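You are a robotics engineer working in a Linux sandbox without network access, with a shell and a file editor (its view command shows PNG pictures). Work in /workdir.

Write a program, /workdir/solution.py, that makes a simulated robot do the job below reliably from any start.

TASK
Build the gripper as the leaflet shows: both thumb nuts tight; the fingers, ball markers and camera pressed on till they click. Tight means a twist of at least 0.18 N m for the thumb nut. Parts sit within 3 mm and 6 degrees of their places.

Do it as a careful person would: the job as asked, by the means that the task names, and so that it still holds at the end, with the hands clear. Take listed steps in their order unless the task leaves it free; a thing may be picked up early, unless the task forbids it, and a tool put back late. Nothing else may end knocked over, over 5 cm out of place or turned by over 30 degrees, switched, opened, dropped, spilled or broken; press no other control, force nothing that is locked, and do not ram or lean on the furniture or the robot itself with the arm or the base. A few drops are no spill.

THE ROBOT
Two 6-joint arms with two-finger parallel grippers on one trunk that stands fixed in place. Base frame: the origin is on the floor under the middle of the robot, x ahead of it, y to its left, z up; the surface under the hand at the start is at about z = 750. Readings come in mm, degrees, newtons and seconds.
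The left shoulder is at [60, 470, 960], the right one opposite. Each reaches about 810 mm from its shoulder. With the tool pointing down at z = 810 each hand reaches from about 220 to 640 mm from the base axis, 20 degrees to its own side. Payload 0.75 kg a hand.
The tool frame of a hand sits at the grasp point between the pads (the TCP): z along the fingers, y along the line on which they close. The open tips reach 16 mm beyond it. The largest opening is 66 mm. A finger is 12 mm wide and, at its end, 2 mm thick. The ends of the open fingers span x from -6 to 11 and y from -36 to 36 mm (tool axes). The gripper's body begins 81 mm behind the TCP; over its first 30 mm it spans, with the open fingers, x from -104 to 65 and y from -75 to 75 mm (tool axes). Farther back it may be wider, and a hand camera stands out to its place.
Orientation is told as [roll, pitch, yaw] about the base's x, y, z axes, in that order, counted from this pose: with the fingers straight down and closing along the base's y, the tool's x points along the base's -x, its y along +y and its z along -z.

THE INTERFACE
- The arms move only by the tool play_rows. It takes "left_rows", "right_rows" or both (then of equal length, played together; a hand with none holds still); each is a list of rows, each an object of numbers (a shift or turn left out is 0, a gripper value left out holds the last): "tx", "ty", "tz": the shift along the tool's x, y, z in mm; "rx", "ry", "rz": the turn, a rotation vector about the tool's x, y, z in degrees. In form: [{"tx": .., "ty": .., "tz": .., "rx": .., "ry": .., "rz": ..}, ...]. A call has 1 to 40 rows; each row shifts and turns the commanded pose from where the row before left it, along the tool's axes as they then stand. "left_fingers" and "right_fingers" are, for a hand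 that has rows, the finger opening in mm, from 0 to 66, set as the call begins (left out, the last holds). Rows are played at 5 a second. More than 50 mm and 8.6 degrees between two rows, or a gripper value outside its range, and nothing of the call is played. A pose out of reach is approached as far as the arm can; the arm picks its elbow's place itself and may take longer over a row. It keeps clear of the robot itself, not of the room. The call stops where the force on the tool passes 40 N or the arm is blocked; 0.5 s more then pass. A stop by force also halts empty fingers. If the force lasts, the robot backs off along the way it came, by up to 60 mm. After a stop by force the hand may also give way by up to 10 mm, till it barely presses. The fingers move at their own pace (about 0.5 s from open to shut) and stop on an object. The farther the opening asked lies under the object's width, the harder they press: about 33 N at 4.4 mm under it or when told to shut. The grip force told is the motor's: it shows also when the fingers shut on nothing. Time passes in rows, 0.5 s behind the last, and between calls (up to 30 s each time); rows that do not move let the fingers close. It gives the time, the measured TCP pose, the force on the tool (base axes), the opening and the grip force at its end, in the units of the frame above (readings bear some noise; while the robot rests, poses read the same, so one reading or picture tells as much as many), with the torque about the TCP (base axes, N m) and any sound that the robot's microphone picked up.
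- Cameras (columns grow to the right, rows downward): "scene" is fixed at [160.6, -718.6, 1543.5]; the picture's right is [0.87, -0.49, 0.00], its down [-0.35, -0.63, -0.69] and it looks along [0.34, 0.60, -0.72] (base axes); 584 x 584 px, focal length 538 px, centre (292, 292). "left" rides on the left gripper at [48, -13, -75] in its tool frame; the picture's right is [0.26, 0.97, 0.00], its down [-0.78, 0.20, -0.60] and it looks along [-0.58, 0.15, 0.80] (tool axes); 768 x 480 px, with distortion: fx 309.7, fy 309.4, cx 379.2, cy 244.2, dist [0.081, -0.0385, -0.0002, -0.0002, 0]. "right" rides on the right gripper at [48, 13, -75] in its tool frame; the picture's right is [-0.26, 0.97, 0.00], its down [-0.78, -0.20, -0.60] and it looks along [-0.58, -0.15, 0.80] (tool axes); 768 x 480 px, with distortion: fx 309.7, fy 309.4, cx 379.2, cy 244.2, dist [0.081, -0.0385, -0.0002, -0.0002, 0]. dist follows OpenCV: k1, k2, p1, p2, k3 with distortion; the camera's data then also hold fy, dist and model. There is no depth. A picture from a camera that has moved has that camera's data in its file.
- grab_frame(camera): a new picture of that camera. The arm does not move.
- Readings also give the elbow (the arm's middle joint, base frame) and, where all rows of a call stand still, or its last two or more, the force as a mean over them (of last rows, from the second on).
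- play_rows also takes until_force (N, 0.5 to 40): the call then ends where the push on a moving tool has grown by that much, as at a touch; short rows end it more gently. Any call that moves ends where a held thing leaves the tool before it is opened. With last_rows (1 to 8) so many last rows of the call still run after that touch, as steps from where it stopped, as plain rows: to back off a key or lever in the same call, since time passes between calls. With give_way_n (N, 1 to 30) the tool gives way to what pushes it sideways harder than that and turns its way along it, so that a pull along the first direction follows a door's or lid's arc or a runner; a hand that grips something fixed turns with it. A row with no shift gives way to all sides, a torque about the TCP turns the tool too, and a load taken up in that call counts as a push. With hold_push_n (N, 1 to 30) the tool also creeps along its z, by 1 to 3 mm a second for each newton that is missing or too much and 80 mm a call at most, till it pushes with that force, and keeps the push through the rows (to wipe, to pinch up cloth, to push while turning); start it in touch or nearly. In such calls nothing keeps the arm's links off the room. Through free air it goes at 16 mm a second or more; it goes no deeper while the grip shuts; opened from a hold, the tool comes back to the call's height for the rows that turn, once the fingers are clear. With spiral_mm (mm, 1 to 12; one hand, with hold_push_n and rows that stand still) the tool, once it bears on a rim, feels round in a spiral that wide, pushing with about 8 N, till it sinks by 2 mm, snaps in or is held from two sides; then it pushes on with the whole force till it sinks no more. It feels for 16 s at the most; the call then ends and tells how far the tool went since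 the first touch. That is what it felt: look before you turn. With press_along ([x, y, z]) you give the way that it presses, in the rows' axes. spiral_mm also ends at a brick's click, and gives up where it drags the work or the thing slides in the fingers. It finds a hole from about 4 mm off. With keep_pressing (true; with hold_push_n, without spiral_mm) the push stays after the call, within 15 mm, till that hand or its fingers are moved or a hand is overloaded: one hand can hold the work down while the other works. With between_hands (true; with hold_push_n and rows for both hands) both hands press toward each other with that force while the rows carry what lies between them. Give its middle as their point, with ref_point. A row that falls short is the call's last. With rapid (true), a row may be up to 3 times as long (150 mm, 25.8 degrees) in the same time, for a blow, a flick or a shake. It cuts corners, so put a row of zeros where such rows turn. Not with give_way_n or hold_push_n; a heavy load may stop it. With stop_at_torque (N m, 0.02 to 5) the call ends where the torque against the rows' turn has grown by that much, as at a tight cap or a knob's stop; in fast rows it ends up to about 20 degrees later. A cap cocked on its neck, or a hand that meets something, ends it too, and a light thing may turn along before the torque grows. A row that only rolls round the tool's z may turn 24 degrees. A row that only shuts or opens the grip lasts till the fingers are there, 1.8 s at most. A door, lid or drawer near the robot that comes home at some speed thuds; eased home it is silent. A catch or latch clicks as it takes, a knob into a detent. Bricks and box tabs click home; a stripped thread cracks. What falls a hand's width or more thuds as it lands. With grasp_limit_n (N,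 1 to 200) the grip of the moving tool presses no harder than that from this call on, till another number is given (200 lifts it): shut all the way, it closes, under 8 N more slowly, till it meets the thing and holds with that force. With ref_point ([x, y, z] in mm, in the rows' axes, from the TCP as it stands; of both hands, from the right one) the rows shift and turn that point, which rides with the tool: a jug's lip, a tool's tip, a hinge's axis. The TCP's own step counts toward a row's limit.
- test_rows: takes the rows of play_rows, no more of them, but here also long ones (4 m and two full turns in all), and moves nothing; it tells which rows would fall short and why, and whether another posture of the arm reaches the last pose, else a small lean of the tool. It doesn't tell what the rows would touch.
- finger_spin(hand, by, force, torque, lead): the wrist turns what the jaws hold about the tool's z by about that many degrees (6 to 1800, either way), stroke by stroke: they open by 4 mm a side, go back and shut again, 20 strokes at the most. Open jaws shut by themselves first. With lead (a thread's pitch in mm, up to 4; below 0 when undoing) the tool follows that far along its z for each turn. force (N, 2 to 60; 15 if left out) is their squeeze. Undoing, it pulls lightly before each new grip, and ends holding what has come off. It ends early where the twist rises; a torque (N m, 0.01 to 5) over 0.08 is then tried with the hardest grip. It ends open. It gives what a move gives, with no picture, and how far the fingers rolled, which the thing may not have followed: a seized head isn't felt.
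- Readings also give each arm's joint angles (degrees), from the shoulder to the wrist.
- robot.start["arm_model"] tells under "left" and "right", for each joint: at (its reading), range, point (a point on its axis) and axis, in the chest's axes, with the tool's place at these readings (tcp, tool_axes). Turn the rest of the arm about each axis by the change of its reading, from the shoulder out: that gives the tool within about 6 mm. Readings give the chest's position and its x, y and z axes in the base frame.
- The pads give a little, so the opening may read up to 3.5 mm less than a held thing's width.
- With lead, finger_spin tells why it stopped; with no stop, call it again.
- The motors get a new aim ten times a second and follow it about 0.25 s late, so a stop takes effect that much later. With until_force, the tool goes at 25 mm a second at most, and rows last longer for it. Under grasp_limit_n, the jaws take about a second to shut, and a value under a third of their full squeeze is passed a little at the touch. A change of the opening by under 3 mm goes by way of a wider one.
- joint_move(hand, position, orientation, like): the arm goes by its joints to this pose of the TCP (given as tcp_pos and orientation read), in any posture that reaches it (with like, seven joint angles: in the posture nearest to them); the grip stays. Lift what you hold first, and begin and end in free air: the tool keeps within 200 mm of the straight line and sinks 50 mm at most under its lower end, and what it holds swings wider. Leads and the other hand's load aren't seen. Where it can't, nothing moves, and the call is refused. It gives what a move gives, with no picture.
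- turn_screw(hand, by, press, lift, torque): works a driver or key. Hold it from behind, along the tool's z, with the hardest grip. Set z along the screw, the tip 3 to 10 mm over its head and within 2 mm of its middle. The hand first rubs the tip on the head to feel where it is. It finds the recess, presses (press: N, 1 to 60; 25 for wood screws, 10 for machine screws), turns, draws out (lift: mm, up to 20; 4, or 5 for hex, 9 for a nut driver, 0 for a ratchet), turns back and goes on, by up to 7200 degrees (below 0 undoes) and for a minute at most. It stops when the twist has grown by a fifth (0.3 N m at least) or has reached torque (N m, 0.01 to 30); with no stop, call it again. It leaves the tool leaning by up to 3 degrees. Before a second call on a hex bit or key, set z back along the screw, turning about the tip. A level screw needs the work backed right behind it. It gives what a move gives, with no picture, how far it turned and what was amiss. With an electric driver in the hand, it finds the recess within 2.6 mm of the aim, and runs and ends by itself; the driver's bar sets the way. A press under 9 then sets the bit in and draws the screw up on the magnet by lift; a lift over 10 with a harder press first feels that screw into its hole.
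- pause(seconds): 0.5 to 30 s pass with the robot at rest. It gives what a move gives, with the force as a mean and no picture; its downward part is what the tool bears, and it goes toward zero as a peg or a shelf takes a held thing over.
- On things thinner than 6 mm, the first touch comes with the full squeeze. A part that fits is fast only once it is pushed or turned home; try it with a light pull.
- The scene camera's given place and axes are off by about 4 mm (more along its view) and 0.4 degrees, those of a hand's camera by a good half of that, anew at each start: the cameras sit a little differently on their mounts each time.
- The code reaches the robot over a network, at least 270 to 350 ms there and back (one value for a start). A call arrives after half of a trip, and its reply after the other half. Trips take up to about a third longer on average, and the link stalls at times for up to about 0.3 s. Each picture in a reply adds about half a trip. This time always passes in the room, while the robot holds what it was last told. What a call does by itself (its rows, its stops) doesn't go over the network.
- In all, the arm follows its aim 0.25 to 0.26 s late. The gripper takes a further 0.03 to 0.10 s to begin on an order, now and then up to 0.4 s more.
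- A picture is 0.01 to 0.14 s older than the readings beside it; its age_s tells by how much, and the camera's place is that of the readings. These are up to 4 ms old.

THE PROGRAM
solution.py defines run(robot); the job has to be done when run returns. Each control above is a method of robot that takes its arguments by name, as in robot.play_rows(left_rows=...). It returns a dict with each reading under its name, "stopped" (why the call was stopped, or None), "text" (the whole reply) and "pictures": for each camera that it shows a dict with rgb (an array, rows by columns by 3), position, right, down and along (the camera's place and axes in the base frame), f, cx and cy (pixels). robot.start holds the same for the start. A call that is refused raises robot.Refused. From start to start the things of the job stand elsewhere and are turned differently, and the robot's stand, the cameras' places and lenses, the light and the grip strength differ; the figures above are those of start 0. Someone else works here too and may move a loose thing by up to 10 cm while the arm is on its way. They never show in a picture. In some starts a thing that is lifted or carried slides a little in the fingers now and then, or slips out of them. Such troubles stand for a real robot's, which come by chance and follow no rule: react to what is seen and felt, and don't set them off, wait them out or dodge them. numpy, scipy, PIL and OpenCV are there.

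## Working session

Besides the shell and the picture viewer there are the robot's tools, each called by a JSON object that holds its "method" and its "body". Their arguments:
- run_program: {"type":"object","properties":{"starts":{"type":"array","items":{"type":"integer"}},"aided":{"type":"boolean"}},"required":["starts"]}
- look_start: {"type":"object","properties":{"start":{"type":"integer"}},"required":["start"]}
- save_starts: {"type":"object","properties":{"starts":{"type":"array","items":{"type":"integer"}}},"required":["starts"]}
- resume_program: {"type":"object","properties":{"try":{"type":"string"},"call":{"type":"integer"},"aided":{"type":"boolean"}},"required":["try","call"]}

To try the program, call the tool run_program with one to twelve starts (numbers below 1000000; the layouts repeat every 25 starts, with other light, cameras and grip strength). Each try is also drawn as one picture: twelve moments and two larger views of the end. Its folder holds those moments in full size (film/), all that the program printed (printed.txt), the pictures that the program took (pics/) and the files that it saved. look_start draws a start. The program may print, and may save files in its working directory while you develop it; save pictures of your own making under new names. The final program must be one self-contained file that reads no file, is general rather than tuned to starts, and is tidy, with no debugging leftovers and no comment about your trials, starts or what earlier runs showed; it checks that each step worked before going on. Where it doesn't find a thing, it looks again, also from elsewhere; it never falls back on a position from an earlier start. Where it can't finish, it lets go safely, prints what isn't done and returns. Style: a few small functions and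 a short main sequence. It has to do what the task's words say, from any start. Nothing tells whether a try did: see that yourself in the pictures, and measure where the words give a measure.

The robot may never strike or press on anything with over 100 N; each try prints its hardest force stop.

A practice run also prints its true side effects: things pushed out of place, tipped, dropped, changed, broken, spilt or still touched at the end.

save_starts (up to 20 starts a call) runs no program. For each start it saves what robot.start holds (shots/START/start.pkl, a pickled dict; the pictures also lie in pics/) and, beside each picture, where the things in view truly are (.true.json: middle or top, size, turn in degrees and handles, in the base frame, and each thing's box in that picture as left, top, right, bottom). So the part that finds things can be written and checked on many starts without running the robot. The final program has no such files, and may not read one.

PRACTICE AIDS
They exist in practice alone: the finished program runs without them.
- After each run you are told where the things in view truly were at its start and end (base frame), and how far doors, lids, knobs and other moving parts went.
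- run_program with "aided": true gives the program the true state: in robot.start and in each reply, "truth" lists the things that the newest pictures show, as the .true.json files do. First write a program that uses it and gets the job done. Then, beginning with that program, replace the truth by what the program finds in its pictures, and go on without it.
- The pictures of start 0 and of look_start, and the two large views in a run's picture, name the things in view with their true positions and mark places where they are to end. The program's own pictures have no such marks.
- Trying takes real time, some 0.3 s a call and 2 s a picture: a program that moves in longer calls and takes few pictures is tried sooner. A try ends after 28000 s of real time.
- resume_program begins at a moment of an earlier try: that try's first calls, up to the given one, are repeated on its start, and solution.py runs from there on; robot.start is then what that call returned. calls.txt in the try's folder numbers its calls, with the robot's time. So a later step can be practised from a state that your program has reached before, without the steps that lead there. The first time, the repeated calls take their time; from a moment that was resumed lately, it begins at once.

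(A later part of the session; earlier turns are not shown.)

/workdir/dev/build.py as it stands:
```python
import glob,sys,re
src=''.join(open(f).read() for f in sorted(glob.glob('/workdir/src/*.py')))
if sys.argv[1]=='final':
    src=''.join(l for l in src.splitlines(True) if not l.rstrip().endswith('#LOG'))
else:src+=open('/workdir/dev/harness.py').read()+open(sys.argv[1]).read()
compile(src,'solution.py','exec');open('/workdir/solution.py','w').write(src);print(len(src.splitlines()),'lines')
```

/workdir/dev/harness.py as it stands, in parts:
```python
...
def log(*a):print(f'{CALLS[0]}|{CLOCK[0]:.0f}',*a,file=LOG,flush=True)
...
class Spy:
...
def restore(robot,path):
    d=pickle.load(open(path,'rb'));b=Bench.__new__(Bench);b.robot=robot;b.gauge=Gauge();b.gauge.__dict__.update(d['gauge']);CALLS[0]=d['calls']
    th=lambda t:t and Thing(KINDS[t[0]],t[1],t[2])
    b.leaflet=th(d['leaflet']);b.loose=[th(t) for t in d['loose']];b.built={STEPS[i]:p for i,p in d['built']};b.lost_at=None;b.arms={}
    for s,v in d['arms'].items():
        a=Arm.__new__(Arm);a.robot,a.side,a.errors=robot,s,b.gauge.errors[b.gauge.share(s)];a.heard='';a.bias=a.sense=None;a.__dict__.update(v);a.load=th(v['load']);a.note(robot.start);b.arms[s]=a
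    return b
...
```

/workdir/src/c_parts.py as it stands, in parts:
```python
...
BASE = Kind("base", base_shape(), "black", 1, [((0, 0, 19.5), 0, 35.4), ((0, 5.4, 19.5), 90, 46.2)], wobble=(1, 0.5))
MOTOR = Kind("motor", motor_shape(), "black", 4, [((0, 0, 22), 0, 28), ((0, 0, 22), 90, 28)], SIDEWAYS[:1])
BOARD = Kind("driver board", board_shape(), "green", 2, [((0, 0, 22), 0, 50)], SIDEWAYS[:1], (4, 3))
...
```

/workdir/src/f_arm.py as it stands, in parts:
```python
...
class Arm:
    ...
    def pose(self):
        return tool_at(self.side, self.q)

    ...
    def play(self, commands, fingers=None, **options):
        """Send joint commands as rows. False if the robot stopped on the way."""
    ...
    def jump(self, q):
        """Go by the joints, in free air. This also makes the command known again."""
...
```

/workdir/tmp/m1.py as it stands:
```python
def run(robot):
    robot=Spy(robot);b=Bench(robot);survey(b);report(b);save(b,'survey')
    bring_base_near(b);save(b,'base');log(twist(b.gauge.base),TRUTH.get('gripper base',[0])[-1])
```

```bash
cd /workdir; sed -i 's/\[((0, 0, 22), 0, 28), ((0, 0, 22), 90, 28)\]/[((0, 0, 22), 0, 28)]/' src/c_parts.py; python dev/build.py tmp/m1.py
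```

```text
1600 lines
```

{"method": "run_program", "body": {"starts": [0,7,21], "aided": true}}

```text
start 0: the program crashed; ended at 283 s after 107 calls; force stops 3, the hardest at 40 N; side effects: grip base is still touched; grip base does not stay where it was left; picture: runs/012_start0/film.png
truly, at the start (base frame, mm): gripper base middle [430.0, 14.0, 789.0], turned 0.0 degrees; stepper motor middle [390.0, 377.0, 777.0], turned 71.0 degrees; guide deck middle [611.0, 365.0, 773.0], turned -91.0 degrees; brass pinion middle [777.0, -351.0, 762.0], turned 60.0 degrees; slotted cover middle [531.0, 290.0, 769.0], turned -90.0 degrees; toothed rack middle [539.0, -247.0, 770.0], turned 132.0 degrees; toothed rack middle [520.0, -148.0, 770.0], turned 74.0 degrees; thumb nut middle [411.0, -509.0, 761.0], turned 99.0 degrees; thumb nut middle [507.0, -425.0, 761.0], turned 74.0 degrees; gripper finger middle [592.0, -151.0, 781.0], turned -113.0 degrees; gripper finger middle [544.0, -505.0, 785.0], turned 149.0 degrees; ball marker middle [777.0, -412.0, 775.0], turned -70.0 degrees; ball marker middle [688.0, -319.0, 775.0], turned 129.0 degrees; wrist camera middle [582.0, -398.0, 772.0], turned 155.0 degrees; motor tray middle [535.0, 290.0, 758.0], turned -90.0 degrees; gripper leaflet middle [734.0, -66.0, 883.0], turned -93.0 degrees
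truly, at the end (base frame, mm): gripper base middle [400.0, 56.0, 870.0], turned -1.0 degrees; stepper motor middle [390.0, 377.0, 777.0], turned 71.0 degrees; driver board middle [457.0, 250.0, 769.0], turned -90.0 degrees; guide deck middle [611.0, 365.0, 773.0], turned -91.0 degrees; brass pinion middle [777.0, -351.0, 762.0], turned 60.0 degrees; slotted cover middle [531.0, 290.0, 769.0], turned -90.0 degrees; toothed rack middle [539.0, -247.0, 770.0], turned 132.0 degrees; toothed rack middle [520.0, -148.0, 770.0], turned 74.0 degrees; thumb nut middle [411.0, -509.0, 761.0], turned 99.0 degrees; thumb nut middle [507.0, -425.0, 761.0], turned 74.0 degrees; gripper finger middle [592.0, -151.0, 781.0], turned -113.0 degrees; gripper finger middle [544.0, -505.0, 785.0], turned 149.0 degrees; ball marker middle [777.0, -412.0, 775.0], turned -70.0 degrees; ball marker middle [688.0, -319.0, 775.0], turned 129.0 degrees; wrist camera middle [582.0, -398.0, 772.0], turned 155.0 degrees; motor tray middle [535.0, 290.0, 758.0], turned -90.0 degrees
truly, parts that move: table scale tare button slides from 0 (shut) to 2 (open) mm: -0 at the start, -0 to -0 on the way, -0 at the end
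Traceback (most recent call last):
  File "solution.py", line 1600, in run
    bring_base_near(b);save(b,'base');log(twist(b.gauge.base),TRUTH.get('gripper base',[0])[-1])
    ~~~~~~~~~~~~~~~^^^
  File "solution.py", line 1547, in bring_base_near
    moved = put_down(bench, plan)
  File "solution.py", line 1503, in put_down
    go(bench, arm, shift(z=30) @ plan.goal @ inv(load.pose))
    ~~^^^^^^^^^^^^^^^^^^^^^^^^^^^^^^^^^^^^^^^^^^^^^^^^^^^^^^
  File "solution.py", line 1173, in go
    travel(bench, arm, goal, opening)
    ~~~~~~^^^^^^^^^^^^^^^^^^^^^^^^^^^
  File "solution.py", line 1186, in travel
    raise Trouble(f"the {arm.side} arm was stopped on its way")
<run_path>.Trouble: the left arm was stopped on its way

start 7: the program ran to its end; ended at 311 s after 106 calls; force stops 0; side effects: none; picture: runs/012_start7/film.png
truly, at the start (base frame, mm): gripper base middle [508.0, 177.0, 789.0], turned 179.0 degrees; stepper motor middle [550.0, 591.0, 777.0], turned -161.0 degrees; driver board middle [451.0, 416.0, 769.0], turned -88.0 degrees; guide deck middle [383.0, 443.0, 765.0], turned 93.0 degrees; brass pinion middle [596.0, -63.0, 762.0], turned 104.0 degrees; slotted cover middle [523.0, 460.0, 769.0], turned -88.0 degrees; toothed rack middle [533.0, -137.0, 770.0], turned 90.0 degrees; toothed rack middle [598.0, -308.0, 774.0], turned -10.0 degrees; thumb nut middle [399.0, 57.0, 757.0], turned 176.0 degrees; thumb nut middle [549.0, -58.0, 757.0], turned -174.0 degrees; gripper finger middle [477.0, -236.0, 785.0], turned -40.0 degrees; gripper finger middle [583.0, -427.0, 781.0], turned 137.0 degrees; ball marker middle [556.0, -352.0, 779.0], turned 65.0 degrees; ball marker middle [406.0, -36.0, 775.0], turned -83.0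 degrees; wrist camera middle [684.0, -267.0, 768.0], turned 148.0 degrees; finger tray middle [535.0, -280.0, 756.0], turned -90.0 degrees
truly, at the end (base frame, mm): gripper base middle [280.0, -42.0, 789.0], turned 90.0 degrees; stepper motor middle [550.0, 591.0, 777.0], turned -161.0 degrees; driver board middle [451.0, 416.0, 769.0], turned -88.0 degrees; guide deck middle [383.0, 443.0, 765.0], turned 93.0 degrees; brass pinion middle [596.0, -63.0, 762.0], turned 104.0 degrees; slotted cover middle [523.0, 460.0, 769.0], turned -88.0 degrees; toothed rack middle [533.0, -137.0, 770.0], turned 90.0 degrees; toothed rack middle [598.0, -308.0, 774.0], turned -10.0 degrees; thumb nut middle [399.0, 57.0, 757.0], turned 176.0 degrees; thumb nut middle [549.0, -58.0, 757.0], turned -174.0 degrees; gripper finger middle [477.0, -236.0, 785.0], turned -40.0 degrees; gripper finger middle [583.0, -427.0, 781.0], turned 137.0 degrees; ball marker middle [556.0, -352.0, 779.0], turned 65.0 degrees; ball marker middle [406.0, -36.0, 775.0], turned -83.0 degrees; wrist camera middle [684.0, -267.0, 768.0], turned 148.0 degrees; finger tray middle [535.0, -280.0, 756.0], turned -90.0 degrees
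truly, parts that move: table scale tare button slides from 0 (shut) to 2 (open) mm: -0 at the start, -0 to -0 on the way, -0 at the end; test lamp switch turns from -7 (shut) to 7 (open) degrees: 7 at the start, 7 to 7 on the way, 7 at the end

start 21: the program crashed; ended at 286 s after 108 calls; force stops 3, the hardest at 40 N; side effects: grip base is still touched; picture: runs/012_start21/film.png
truly, at the start (base frame, mm): gripper base middle [531.0, -122.0, 789.0], turned 90.0 degrees; stepper motor middle [571.0, 62.0, 777.0], turned 144.0 degrees; driver board middle [433.0, 306.0, 769.0], turned -88.0 degrees; guide deck middle [646.0, 312.0, 767.0], turned -88.0 degrees; brass pinion middle [435.0, -255.0, 762.0], turned -163.0 degrees; slotted cover middle [506.0, 349.0, 769.0], turned -88.0 degrees; toothed rack middle [602.0, -408.0, 774.0], turned 174.0 degrees; toothed rack middle [686.0, -413.0, 770.0], turned 4.0 degrees; thumb nut middle [731.0, -255.0, 757.0], turned 20.0 degrees; thumb nut middle [693.0, -312.0, 757.0], turned -27.0 degrees; gripper finger middle [562.0, -303.0, 785.0], turned -170.0 degrees; gripper finger middle [791.0, -392.0, 781.0], turned 37.0 degrees; ball marker middle [374.0, -295.0, 775.0], turned 55.0 degrees; ball marker middle [477.0, -305.0, 779.0], turned 170.0 degrees; wrist camera middle [520.0, -575.0, 768.0], turned -171.0 degrees; finger tray middle [535.0, -380.0, 756.0], turned -90.0 degrees
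truly, at the end (base frame, mm): gripper base middle [481.0, -134.0, 870.0], turned 104.0 degrees; stepper motor middle [571.0, 62.0, 777.0], turned 144.0 degrees; driver board middle [433.0, 306.0, 769.0], turned -88.0 degrees; guide deck middle [646.0, 312.0, 767.0], turned -88.0 degrees; slotted cover middle [506.0, 349.0, 769.0], turned -88.0 degrees; toothed rack middle [602.0, -408.0, 774.0], turned 174.0 degrees; toothed rack middle [686.0, -413.0, 770.0], turned 4.0 degrees; thumb nut middle [731.0, -255.0, 757.0], turned 20.0 degrees; thumb nut middle [693.0, -312.0, 757.0], turned -27.0 degrees; gripper finger middle [562.0, -303.0, 785.0], turned -170.0 degrees; gripper finger middle [791.0, -392.0, 781.0], turned 37.0 degrees; ball marker middle [477.0, -305.0, 779.0], turned 170.0 degrees; wrist camera middle [520.0, -575.0, 768.0], turned -171.0 degrees; finger tray middle [535.0, -380.0, 756.0], turned -90.0 degrees; gripper leaflet middle [755.0, -7.0, 883.0], turned -92.0 degrees; table scale tare button middle [444.0, 570.0, 769.0], slid to -0.0 (shut 0.0, open 2.0)
truly, parts that move: table scale tare button slides from 0 (shut) to 2 (open) mm: -0 at the start, -0 to -0 on the way, -0 at the end; test lamp switch turns from -7 (shut) to 7 (open) degrees: 7 at the start, 7 to 7 on the way, 7 at the end
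Traceback (most recent call last):
  File "solution.py", line 1600, in run
    bring_base_near(b);save(b,'base');log(twist(b.gauge.base),TRUTH.get('gripper base',[0])[-1])
    ~~~~~~~~~~~~~~~^^^
  File "solution.py", line 1547, in bring_base_near
    moved = put_down(bench, plan)
  File "solution.py", line 1503, in put_down
    go(bench, arm, shift(z=30) @ plan.goal @ inv(load.pose))
    ~~^^^^^^^^^^^^^^^^^^^^^^^^^^^^^^^^^^^^^^^^^^^^^^^^^^^^^^
  File "solution.py", line 1173, in go
    travel(bench, arm, goal, opening)
    ~~~~~~^^^^^^^^^^^^^^^^^^^^^^^^^^^
  File "solution.py", line 1186, in travel
    raise Trouble(f"the {arm.side} arm was stopped on its way")
<run_path>.Trouble: the right arm was stopped on its way
```

```bash
cd /workdir; cut -c1-330 runs/012_start0/log.txt | grep -v '^[0-9|]* *>.*None *$' | head -120; echo; tail -32 runs/012_start7/log.txt | cut -c1-250; tail -3 runs/012_start7/calls.txt
```

```text
5|12 base? 0.66 [434.72  21.5  747.85   1.61  -0.41  -3.54]
7|17   settle left 0.79 [ 1.04 -2.77 -2.55  2.72 -2.27  0.28]
9|21   settle left 0.78 [ 0.65  1.18 -1.17  0.33  0.39  0.31]
11|28   settle left 0.8 [ 0.39  0.75  0.3  -0.25  0.64 -0.23]
13|33   base left 0.78 [ 0.36 -0.06  0.49 -0.06 -0.28 -0.22] 3.0
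15|37   base left 0.83 [ 0.65 -0.67  0.6  -0.12  0.41  0.08] 3.8
17|40   base left 0.78 [ 1.   -0.47  0.81 -0.1  -0.22  0.29] 2.9
19|48   base left 0.84 [ 0.66 -0.33 -0.52 -0.3  -0.22  0.01] 3.9
19|48 errors [ 0.28 -0.01 -0.05  2.26 -0.36  2.01  1.07  0.34 -1.89 -0.28 -0.15 -0.16] [424.21   4.77 750.05   0.02  -0.05  -1.38]
22|60   settle right 0.78 [ 6.24 20.5   6.51  1.83 -0.33  0.39]
24|66   settle right 0.77 [-3.44 -1.5   0.16 -0.02  0.33  0.13]
26|70   base right 0.85 [ 1.3  -0.05  0.62  0.12  0.26 -0.07] 2.1
29|83   base right 0.86 [ 1.09  0.48  0.26  0.4  -0.27  0.01] 3.0
31|86   base right 0.82 [ 0.93  0.06 -0.76 -0.25 -0.26  0.  ] 5.1
33|93   base right 0.8 [-0.66 -0.43 -0.11 -0.25  0.04 -0.01] 1.4
33|93 errors [-0.27  0.26  0.08 -0.75  1.12 -0.38 -1.81 -0.62 -3.35  0.23 -0.04  0.01] [430.06   9.72 750.24   0.03  -0.06  -0.69]
35|101 sweep right [ 274.38 -635.62  750.  ] True 20 366
37|105 sweep right [ 490. -630.  750.] True 23 346
39|111 sweep right [ 724.38 -635.62  750.  ] True 14 323
41|117 sweep right [ 397. -549.  750.] True 9 309
43|122 sweep right [ 752.5  -551.25  750.  ] True 8 300
45|129 sweep right [ 253. -486.  750.] True 10 292
47|134 sweep right [ 565. -495.  750.] True 9 282
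49|138 sweep right [ 460. -495.  750.] True 4 273
51|142 sweep right [ 685.   -417.86  750.  ] True 12 269
53|148 sweep right [ 265.  -352.5  750. ] True 19 257
55|153 sweep right [ 478. -306.  750.] True 14 238
57|159 sweep right [ 797.5 -337.5  750. ] True 4 224
59|165 sweep right [ 317.5 -232.5  750. ] True 12 220
61|169 sweep right [ 524.29 -186.43  750.  ] True 10 208
63|174 sweep right [272.5 -45.  750. ] True 13 198
65|179 sweep right [572.5   0.  750. ] True 11 185
68|190 sweep left [246.25 146.25 750.  ] True 18 174
70|195 sweep left [415.  112.5 750. ] True 17 156
72|199 sweep left [527.5 157.5 750. ] True 9 139
74|204 sweep left [685.   212.14 750.  ] True 15 130
76|210 sweep left [265.  277.5 750. ] True 24 115
78|217 sweep left [767.5 360.  750. ] True 18 91
80|223 sweep left [377.5 390.  750. ] True 26 73
82|228 sweep left [527.5 360.  750. ] True 8 47
84|232 sweep left [685.  427.5 750. ] True 13 39
86|238 sweep left [287.5 600.  750. ] True 12 26
88|243 sweep left [561.25 641.25 750.  ] True 12 14
90|247 sweep left [415. 630. 750.] True 1 2
92|253 sweep left [775. 675. 750.] True 1 1
92|253   loose ball marker 0.82 [ 766. -418.  776.] 0 up err 13.2
92|253   loose ball marker 0.81 [ 678. -327.  775.] 0 up err 12.8
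92|253   loose camera 0.83 [ 574. -403.  770.] 153 up err 9.5
92|253   loose cover 0.92 [532. 286. 768.] 90 up err 4.7
92|253   loose cover 0.46 [ 638. -739.  771.] 53 up err 1034.1
92|253   loose deck 0.82 [613. 361. 770.] 89 up err 5.3
92|253   loose driver board 0.7 [460. 246. 768.] 90 up err 5.2
92|253   loose finger 0.82 [ 537. -510.  783.] -31 up err 8.4
92|253   loose finger 0.8 [ 587. -157.  781.] 68 up err 7.8
92|253   loose motor 0.8 [395. 373. 774.] 74 up err 6.5
92|253   loose motor 0.49 [708. 266. 783.] 0 up err 337.1
92|253   loose motor 0.49 [784. 245. 780.] -1 up err 415.7
92|253   loose motor 0.45 [828. 548. 779.] 40 up err 470.6
92|253   loose motor 0.44 [788. 580. 779.] 47 up err 446.8
92|253   loose motor 0.44 [ 684. -650.  780.] 53 up err 1068.0
92|253   loose pinion 0.69 [ 769. -359.  764.] 0 up err 11.0
92|253   loose rack 0.75 [ 532. -253.  772.] -48 up err 9.5
92|253   loose rack 0.7 [ 516. -155.  771.] -106 up err 7.6
92|253   loose rack 0.51 [653. 110. 773.] -94 up err 290.1
92|253   loose rack 0.5 [ 617. -527.  772.] -91 up err 290.4
92|253   loose rack 0.46 [ 629. -236.  772.] 91 up err 90.5
92|253   loose rack 0.45 [778. 618. 772.] -138 up err 808.8
92|253   loose rack 0.45 [ 790. -403.  773.] 6 up err 295.7
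92|253   loose rack 0.44 [644. -27. 773.] -93 up err 173.2
92|253   loose rack 0.44 [752. 255. 775.] -87 up err 464.9
92|253   loose rack 0.43 [ 454. -352.  773.] 177 up err 135.2
92|253   loose rack 0.43 [ 682. -310.  773.] 32 up err 156.5
92|253   loose thumb nut 0.78 [ 501. -430.  759.] 0 up err 7.9
92|253   loose thumb nut 0.76 [ 406. -513.  759.] 0 up err 6.9
92|253 SAVED survey cpu 38
92|253 base plan ('left', 10, 35.4, np.float64(1.2), array([275.  , -40.  , 750.24,   0.  ,   0.  ,  90.  ]))
94|262   base left 0.82 [ 0.51  0.56  1.96 -0.03 -0.18  0.37] 9.2
96|265    creep 2.53 [ 1.93 -1.9  -2.07  0.45  0.35 -0.06]
97|267    creep 1.24 [-1.52  0.06  1.8  -0.33 -0.37  0.04]
98|267   base left 0.82 [-1.23  0.09 -0.34  0.06  0.   -0.31] 1.4
99|271   at grasp [ 0.08  0.72  0.28 -0.04 -0.09  0.24]
100|272    > play_rows None left_mean force: [-3.38, 4.48, 3.16] / right_mean force: [0.34, 0.09, 0.11] / left joints allow a turn about the tool's z of: [300.0, -40.0]
100|272   gap 35.2 35.4
102|274   load base [0.64] [-0.29  0.66  0.12  0.62  1.32  0.1 ] gap 35.2
103|277    > play_rows stopped in row 5 (left hand): the force on the tool passed its limit at 40 N (the readings are from after the stop); the commanded pose is now the measured one left joints allow a turn about the tool's z of: [310.0, -40.0] / stops so far: 1, the hardest at 40 N / stopped in row 5 (left hand): the force on 
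103|277 travel stopped clock: 276.9
left_tcp_pos: [414.7, 37.5, 793.8]
left_orientation: [4.3, 0.7, 86.5]
left_force: [0.3, -0.7, -4.3]
left_ft_torque: [-0.11, -0.12, 0.06]
left_finger_gap: 35.2
left_finger_force: 33.0
left_joint angles: [49.4, 55.5, 0.0, 51.5, 3.7, 75.5, 134.8]
left_elbow: [243.0, 257.1, 1080.9]
right_tc [136.4  -73.58  36.05 -12.58 -10.02  89.78]
105|280    > play_rows stopped in row 5 (left hand): the force on the tool passed its limit at 40 N (the readings are from after the stop); the commanded pose is now the measured one left joints allow a turn about the tool's z of: [310.0, -40.0] / stops so far: 2, the hardest at 40 N / stopped in row 5 (left hand): the force on 
105|280 travel stopped clock: 279.8
left_tcp_pos: [406.1, 51.2, 816.4]
left_orientation: [8.2, -4.5, 87.0]
left_force: [1.5, -1.3, -4.6]
left_ft_torque: [0.06, 0.06, 0.03]
left_finger_gap: 35.2
left_finger_force: 33.1
left_joint angles: [49.4, 55.8, 0.0, 47.0, 2.9, 86.2, 136.2]
left_elbow: [242.9, 256.0, 1080.0]
right_tcp [130.94 -86.85  12.42 -11.33 -17.15  89.27]
107|283    > play_rows stopped in row 8 (left hand): the force on the tool passed its limit at 40 N (the readings are from after the stop); the commanded pose is now the measured one left joints allow a turn about the tool's z of: [310.0, -40.0] / stops so far: 3, the hardest at 40 N / stopped in row 8 (left hand): the force on 
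107|283 travel stopped clock: 283.3
left_tcp_pos: [399.5, 58.2, 861.8]
left_orientation: [11.4, -8.0, 84.9]
left_force: [1.3, -1.5, -4.2]
left_ft_torque: [0.08, 0.04, -0.14]
left_finger_gap: 35.2
left_finger_force: 33.0
left_joint angles: [49.6, 56.0, 0.0, 38.4, 2.4, 99.3, 135.3]
left_elbow: [243.0, 255.1, 1078.9]
right_t [131.15 -93.43 -33.39 -10.82 -22.39  91.19]

84|264   loose pinion 0.63 [595. -56. 764.] 0 up err 7.4
84|264   loose rack 0.63 [ 536. -131.  773.] -90 up err 7.1
84|264   loose rack 0.56 [ 605. -299.  774.] 171 up err 11.4
84|264   loose rack 0.54 [ 557. -167.  772.] 1 up err 38.6
84|264   loose rack 0.52 [ 503. -168.  772.] 180 up err 42.7
84|264   loose rack 0.5 [644. 279. 772.] -91 up err 431.0
84|264   loose rack 0.5 [ 671. -240.  773.] 64 up err 99.9
84|264   loose rack 0.48 [542.  52. 773.] 91 up err 189.7
84|264   loose rack 0.47 [ 608. -428.  773.] 31 up err 120.7
84|264   loose rack 0.45 [389. 356. 773.] -178 up err 513.4
84|264   loose rack 0.45 [661. 305. 773.] 167 up err 460.0
84|264   loose rack 0.44 [ 560. -322.  772.] 57 up err 40.6
84|264   loose rack 0.43 [445. 116. 772.] 179 up err 267.3
84|264   loose thumb nut 0.8 [398.  55. 759.] 0 up err 3.3
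84|264   loose thumb nut 0.75 [548. -52. 759.] 0 up err 6.5
84|264 SAVED survey cpu 35
84|264 base plan ('left', 0, 35.4, np.float64(1.0), array([275.  , -40.  , 750.81,   0.  ,   0.  ,  90.  ]))
86|274   base left 0.76 [ 0.49  0.11  0.75 -0.09  0.04 -0.03] 1.5
88|278    creep 0.96 [ 0.77  0.59  1.45  0.   -0.11 -0.04]
89|278   base left 0.75 [-0.26 -0.3   0.43 -0.03  0.1   0.06] 0.8
92|284   at grasp [-0.76 -0.01  1.35 -0.04 -0.1   0.32]
93|286    > play_rows None left_mean force: [4.98, -2.64, 5.68] / right_mean force: [0.19, -0.19, -0.07] / left joints allow a turn about the tool's z of: [120.0, -230.0]
93|286   gap 35.2 35.4
95|288   load base [0.63] [-0.08  0.1   0.05 -0.23 -0.96 -0.13] gap 35.2
97|294   load base [0.66] [-0.04  0.    0.13 -0.08 -0.04 -0.  ] gap 35.2
99|298    creep 4.73 [-0.7  -4.5   8.76  0.94 -0.45 -0.31]
100|300    creep 3.33 [-0.88 -3.09  7.67  0.75 -0.35  0.08]
102|303   put [ 0.51 -0.07  1.48 -0.18 -0.07 -0.11]
103|304    > play_rows None left_mean force: [-3.55, 10.32, 0.71] / right_mean force: [0.03, -0.17, -0.17] / left joints allow a turn about the tool's z of: [60.0, -280.0]
106|311   settle left 0.78 [-0.37 -0.55  0.13  0.1   0.27 -0.19]
106|311 SAVED base cpu 37
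106|311 [275.98 -39.43 750.84  -0.03   0.    89.67] {'name': 'gripper base', 'centre': [280.0, -42.0, 789.0], 'size': [210.0, 120.0, 77.0], 'yaw': 90.0, 'tilt': 0, 'foot_top_z': [750.0, 827.0]}
104 306.7 s play_rows
105 310.7 s play_rows
106 311.1 s grab_frame
```

```bash
cd /workdir; cat > tmp/m2.py <<'E'
def run(robot):
    robot=Spy(robot);b=restore(robot,'/workdir/runs/012_start0/state_survey.pkl');a=b.arms['left']
    print(robot.start['text'][:1500])
    a.play([a.command]) if 0 else None
    log(a.raw,a.pose[:3,3]);a.command=a.raw;c=a.raw
    a.jump(a.q);log('jump',a.raw,a.command-a.raw,a.reply['left_force'],a.pose[:3,3])
    c=a.command
    for k in range(1,9):
        ok=a.play([c+np.array([0,-.7*k,0,0,0,0])]*2);log(k,ok,a.raw,a.command-a.raw,a.reply['left_force'],a.reply['left_ft_torque'],a.pose[:3,3])
        if not ok:break
E
python dev/build.py tmp/m2.py; sed -n 98,104p runs/012_start0/calls.txt;  grep -A40 'SAVED survey' runs/012_start21/log.txt | cut -c1-200 | head -24
```

```text
1607 lines
98 267.3 s grab_frame
99 270.6 s play_rows
100 272.3 s play_rows
101 274.5 s play_rows
102 274.9 s grab_frame
103 276.9 s play_rows
104 277.9 s joint_move
89|245 SAVED survey cpu 37
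89|245 base plan ('right', -10, 35.4, np.float64(1.2), array([275.  , -40.  , 750.63,  -0.  ,  -0.  , -90.  ]))
92|258   base right 0.78 [0.13 0.17 0.3  0.09 0.03 0.03] 0.4
94|262    creep 3.82 [-1.48  3.43  0.35 -0.23 -0.61  0.21]
95|264    creep 2.16 [ 1.4  -1.67  0.74  0.1   0.63 -0.15]
96|266    creep 0.87 [ 0.7  -0.24 -0.79  0.13  0.01  0.03]
97|266   base right 0.76 [ 0.28  0.02  0.17  0.09 -0.03  0.07] 0.3
100|272   at grasp [-3.34  1.45  2.19 -0.57 -0.74 -0.02]
101|274    > play_rows None left_mean force: [1.04, 0.35, -0.8] / right_mean force: [-7.2, -5.11, 0.93] / right joints allow a turn about the tool's z of: [130.0, -210.0]
101|274   gap 35.2 35.4
103|276   load base [0.64] [ 0.19  0.22  0.13 -0.12 -0.99  0.2 ] gap 35.2
104|278    > play_rows stopped in row 5 (right hand): the force on the tool passed its limit at 40 N (the readings are from after the stop); the commanded pose is now the measured one right joints all
104|278 travel stopped clock: 278.4
left_tcp_pos: [242.1, 562.9, 1086.0]
left_orientation: [2.0, -0.3, -3.2]
left_force: [1.0, 0.3, 1.0]
left_ft_torque: [-0.04, 0.09, 0.05]
left_finger_gap: 66.0
left_finger_force: 0.0
left_joint angles: [-25.4, -29.9, 0.0, 113.0, -1.7, 95.6, -28.8]
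left_elbow: [-27.8, 428.0, 1249.9]
right [ 237.44  100.03  -30.16  -17.18   -8.21 -178.41]
106|282    > play_rows stopped in row 6 (right hand): the force on the tool passed its limit at 40 N (the readings are from after the stop); the commanded pose is now the measured one right joints all
106|282 travel stopped clock: 281.7
```

{"method": "resume_program", "body": {"try": "012_start0", "call": 102}}

```text
start 0: the program ran to its end; ended at 285 s after 8 calls; force stops 1, the hardest at 40 N; side effects: grip base is still touched; picture: runs/013_start0/film.png
truly, at the start (base frame, mm): gripper base middle [430.0, 14.0, 789.0], turned 0.0 degrees; stepper motor middle [390.0, 377.0, 777.0], turned 71.0 degrees; guide deck middle [611.0, 365.0, 773.0], turned -91.0 degrees; brass pinion middle [777.0, -351.0, 762.0], turned 60.0 degrees; slotted cover middle [531.0, 290.0, 769.0], turned -90.0 degrees; toothed rack middle [539.0, -247.0, 770.0], turned 132.0 degrees; toothed rack middle [520.0, -148.0, 770.0], turned 74.0 degrees; thumb nut middle [411.0, -509.0, 761.0], turned 99.0 degrees; thumb nut middle [507.0, -425.0, 761.0], turned 74.0 degrees; gripper finger middle [592.0, -151.0, 781.0], turned -113.0 degrees; gripper finger middle [544.0, -505.0, 785.0], turned 149.0 degrees; ball marker middle [777.0, -412.0, 775.0], turned -70.0 degrees; ball marker middle [688.0, -319.0, 775.0], turned 129.0 degrees; wrist camera middle [582.0, -398.0, 772.0], turned 155.0 degrees; motor tray middle [535.0, 290.0, 758.0], turned -90.0 degrees; gripper leaflet middle [734.0, -66.0, 883.0], turned -93.0 degrees
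truly, at the end (base frame, mm): gripper base middle [422.0, 26.0, 792.0], turned -1.0 degrees; stepper motor middle [390.0, 377.0, 777.0], turned 71.0 degrees; driver board middle [457.0, 250.0, 769.0], turned -90.0 degrees; guide deck middle [611.0, 365.0, 773.0], turned -91.0 degrees; brass pinion middle [777.0, -351.0, 762.0], turned 60.0 degrees; slotted cover middle [531.0, 290.0, 769.0], turned -90.0 degrees; toothed rack middle [539.0, -247.0, 770.0], turned 132.0 degrees; toothed rack middle [520.0, -148.0, 770.0], turned 74.0 degrees; thumb nut middle [411.0, -509.0, 761.0], turned 99.0 degrees; thumb nut middle [507.0, -425.0, 761.0], turned 74.0 degrees; gripper finger middle [592.0, -151.0, 781.0], turned -113.0 degrees; gripper finger middle [544.0, -505.0, 785.0], turned 149.0 degrees; ball marker middle [777.0, -412.0, 775.0], turned -70.0 degrees; ball marker middle [688.0, -319.0, 775.0], turned 129.0 degrees; wrist camera middle [582.0, -398.0, 772.0], turned 155.0 degrees; motor tray middle [535.0, 290.0, 758.0], turned -90.0 degrees
truly, parts that move: table scale tare button slides from 0 (shut) to 2 (open) mm: -0 at the start, -0 to -0 on the way, -0 at the end
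taken
```

```bash
cd /workdir; d=$(ls -d runs/* | tail -1); echo $d; cut -c1-250 $d/log.txt | grep -v '>.*None'
```

```text
runs/013_start0
92|0 [ 49.38  55.09  54.23   4.5   67.53 133.65] [422.09  21.51 785.73]
93|276 jump [ 49.36  55.12  54.41   4.2   67.32 133.73] [ 0.02 -1.18 -0.73  0.3   0.17 -0.08] [0.7, -1.8, -1.4] [422.78  22.53 784.39]
94|277 1 True [ 49.32  55.13  54.41   4.35  67.45 133.63] [ 0.06 -1.9  -0.73  0.15  0.03  0.02] [-5.7, 6.9, -6.2] [-0.23, -0.34, -0.03] [422.38  22.82 784.3 ]
95|279 2 True [ 49.37  55.06  54.57   4.27  67.43 133.7 ] [ 0.02 -2.52 -0.89  0.22  0.05 -0.05] [4.4, -6.5, -8.1] [0.1, -0.06, -0.01] [421.87  23.12 784.19]
96|280 3 True [ 49.36  55.04  54.57   4.27  67.6  133.7 ] [ 0.02 -3.2  -0.89  0.23 -0.11 -0.05] [5.8, -6.6, -11.4] [0.08, 0.04, -0.07] [421.56  23.51 784.39]
97|281 4 True [ 49.34  54.96  54.84   4.43  67.12 133.69] [ 0.05 -3.83 -1.16  0.07  0.36 -0.04] [13.4, -16.1, -15.6] [0.05, -0.08, 0.02] [421.8   23.02 783.91]
98|282 5 True [ 49.34  54.91  54.79   4.42  67.36 133.7 ] [ 0.05 -4.48 -1.11  0.07  0.13 -0.06] [18.6, -19.7, -17.4] [0.11, 0.01, -0.01] [421.48  23.31 784.61]
99|284 6 True [ 49.34  54.91  54.68   4.35  67.54 133.64] [ 0.04 -5.18 -1.    0.15 -0.06  0.  ] [19.8, -23.3, -19.9] [0.17, -0.01, -0.06] [421.57  23.51 785.1 ]
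100|285    > play_rows stopped in row 2 (left hand): the force on the tool passed its limit at 40 N (the readings are from after the stop); the commanded pose is now the measured one left joints allow a turn about the tool's z of: [300.0, -40.0] / st
100|285 7 False [ 49.34  54.97  54.85   4.28  67.25 133.65] [0. 0. 0. 0. 0. 0.] [-0.9, 1.0, -2.7] [-0.13, -0.19, 0.0] [421.78  23.72 783.69]
```

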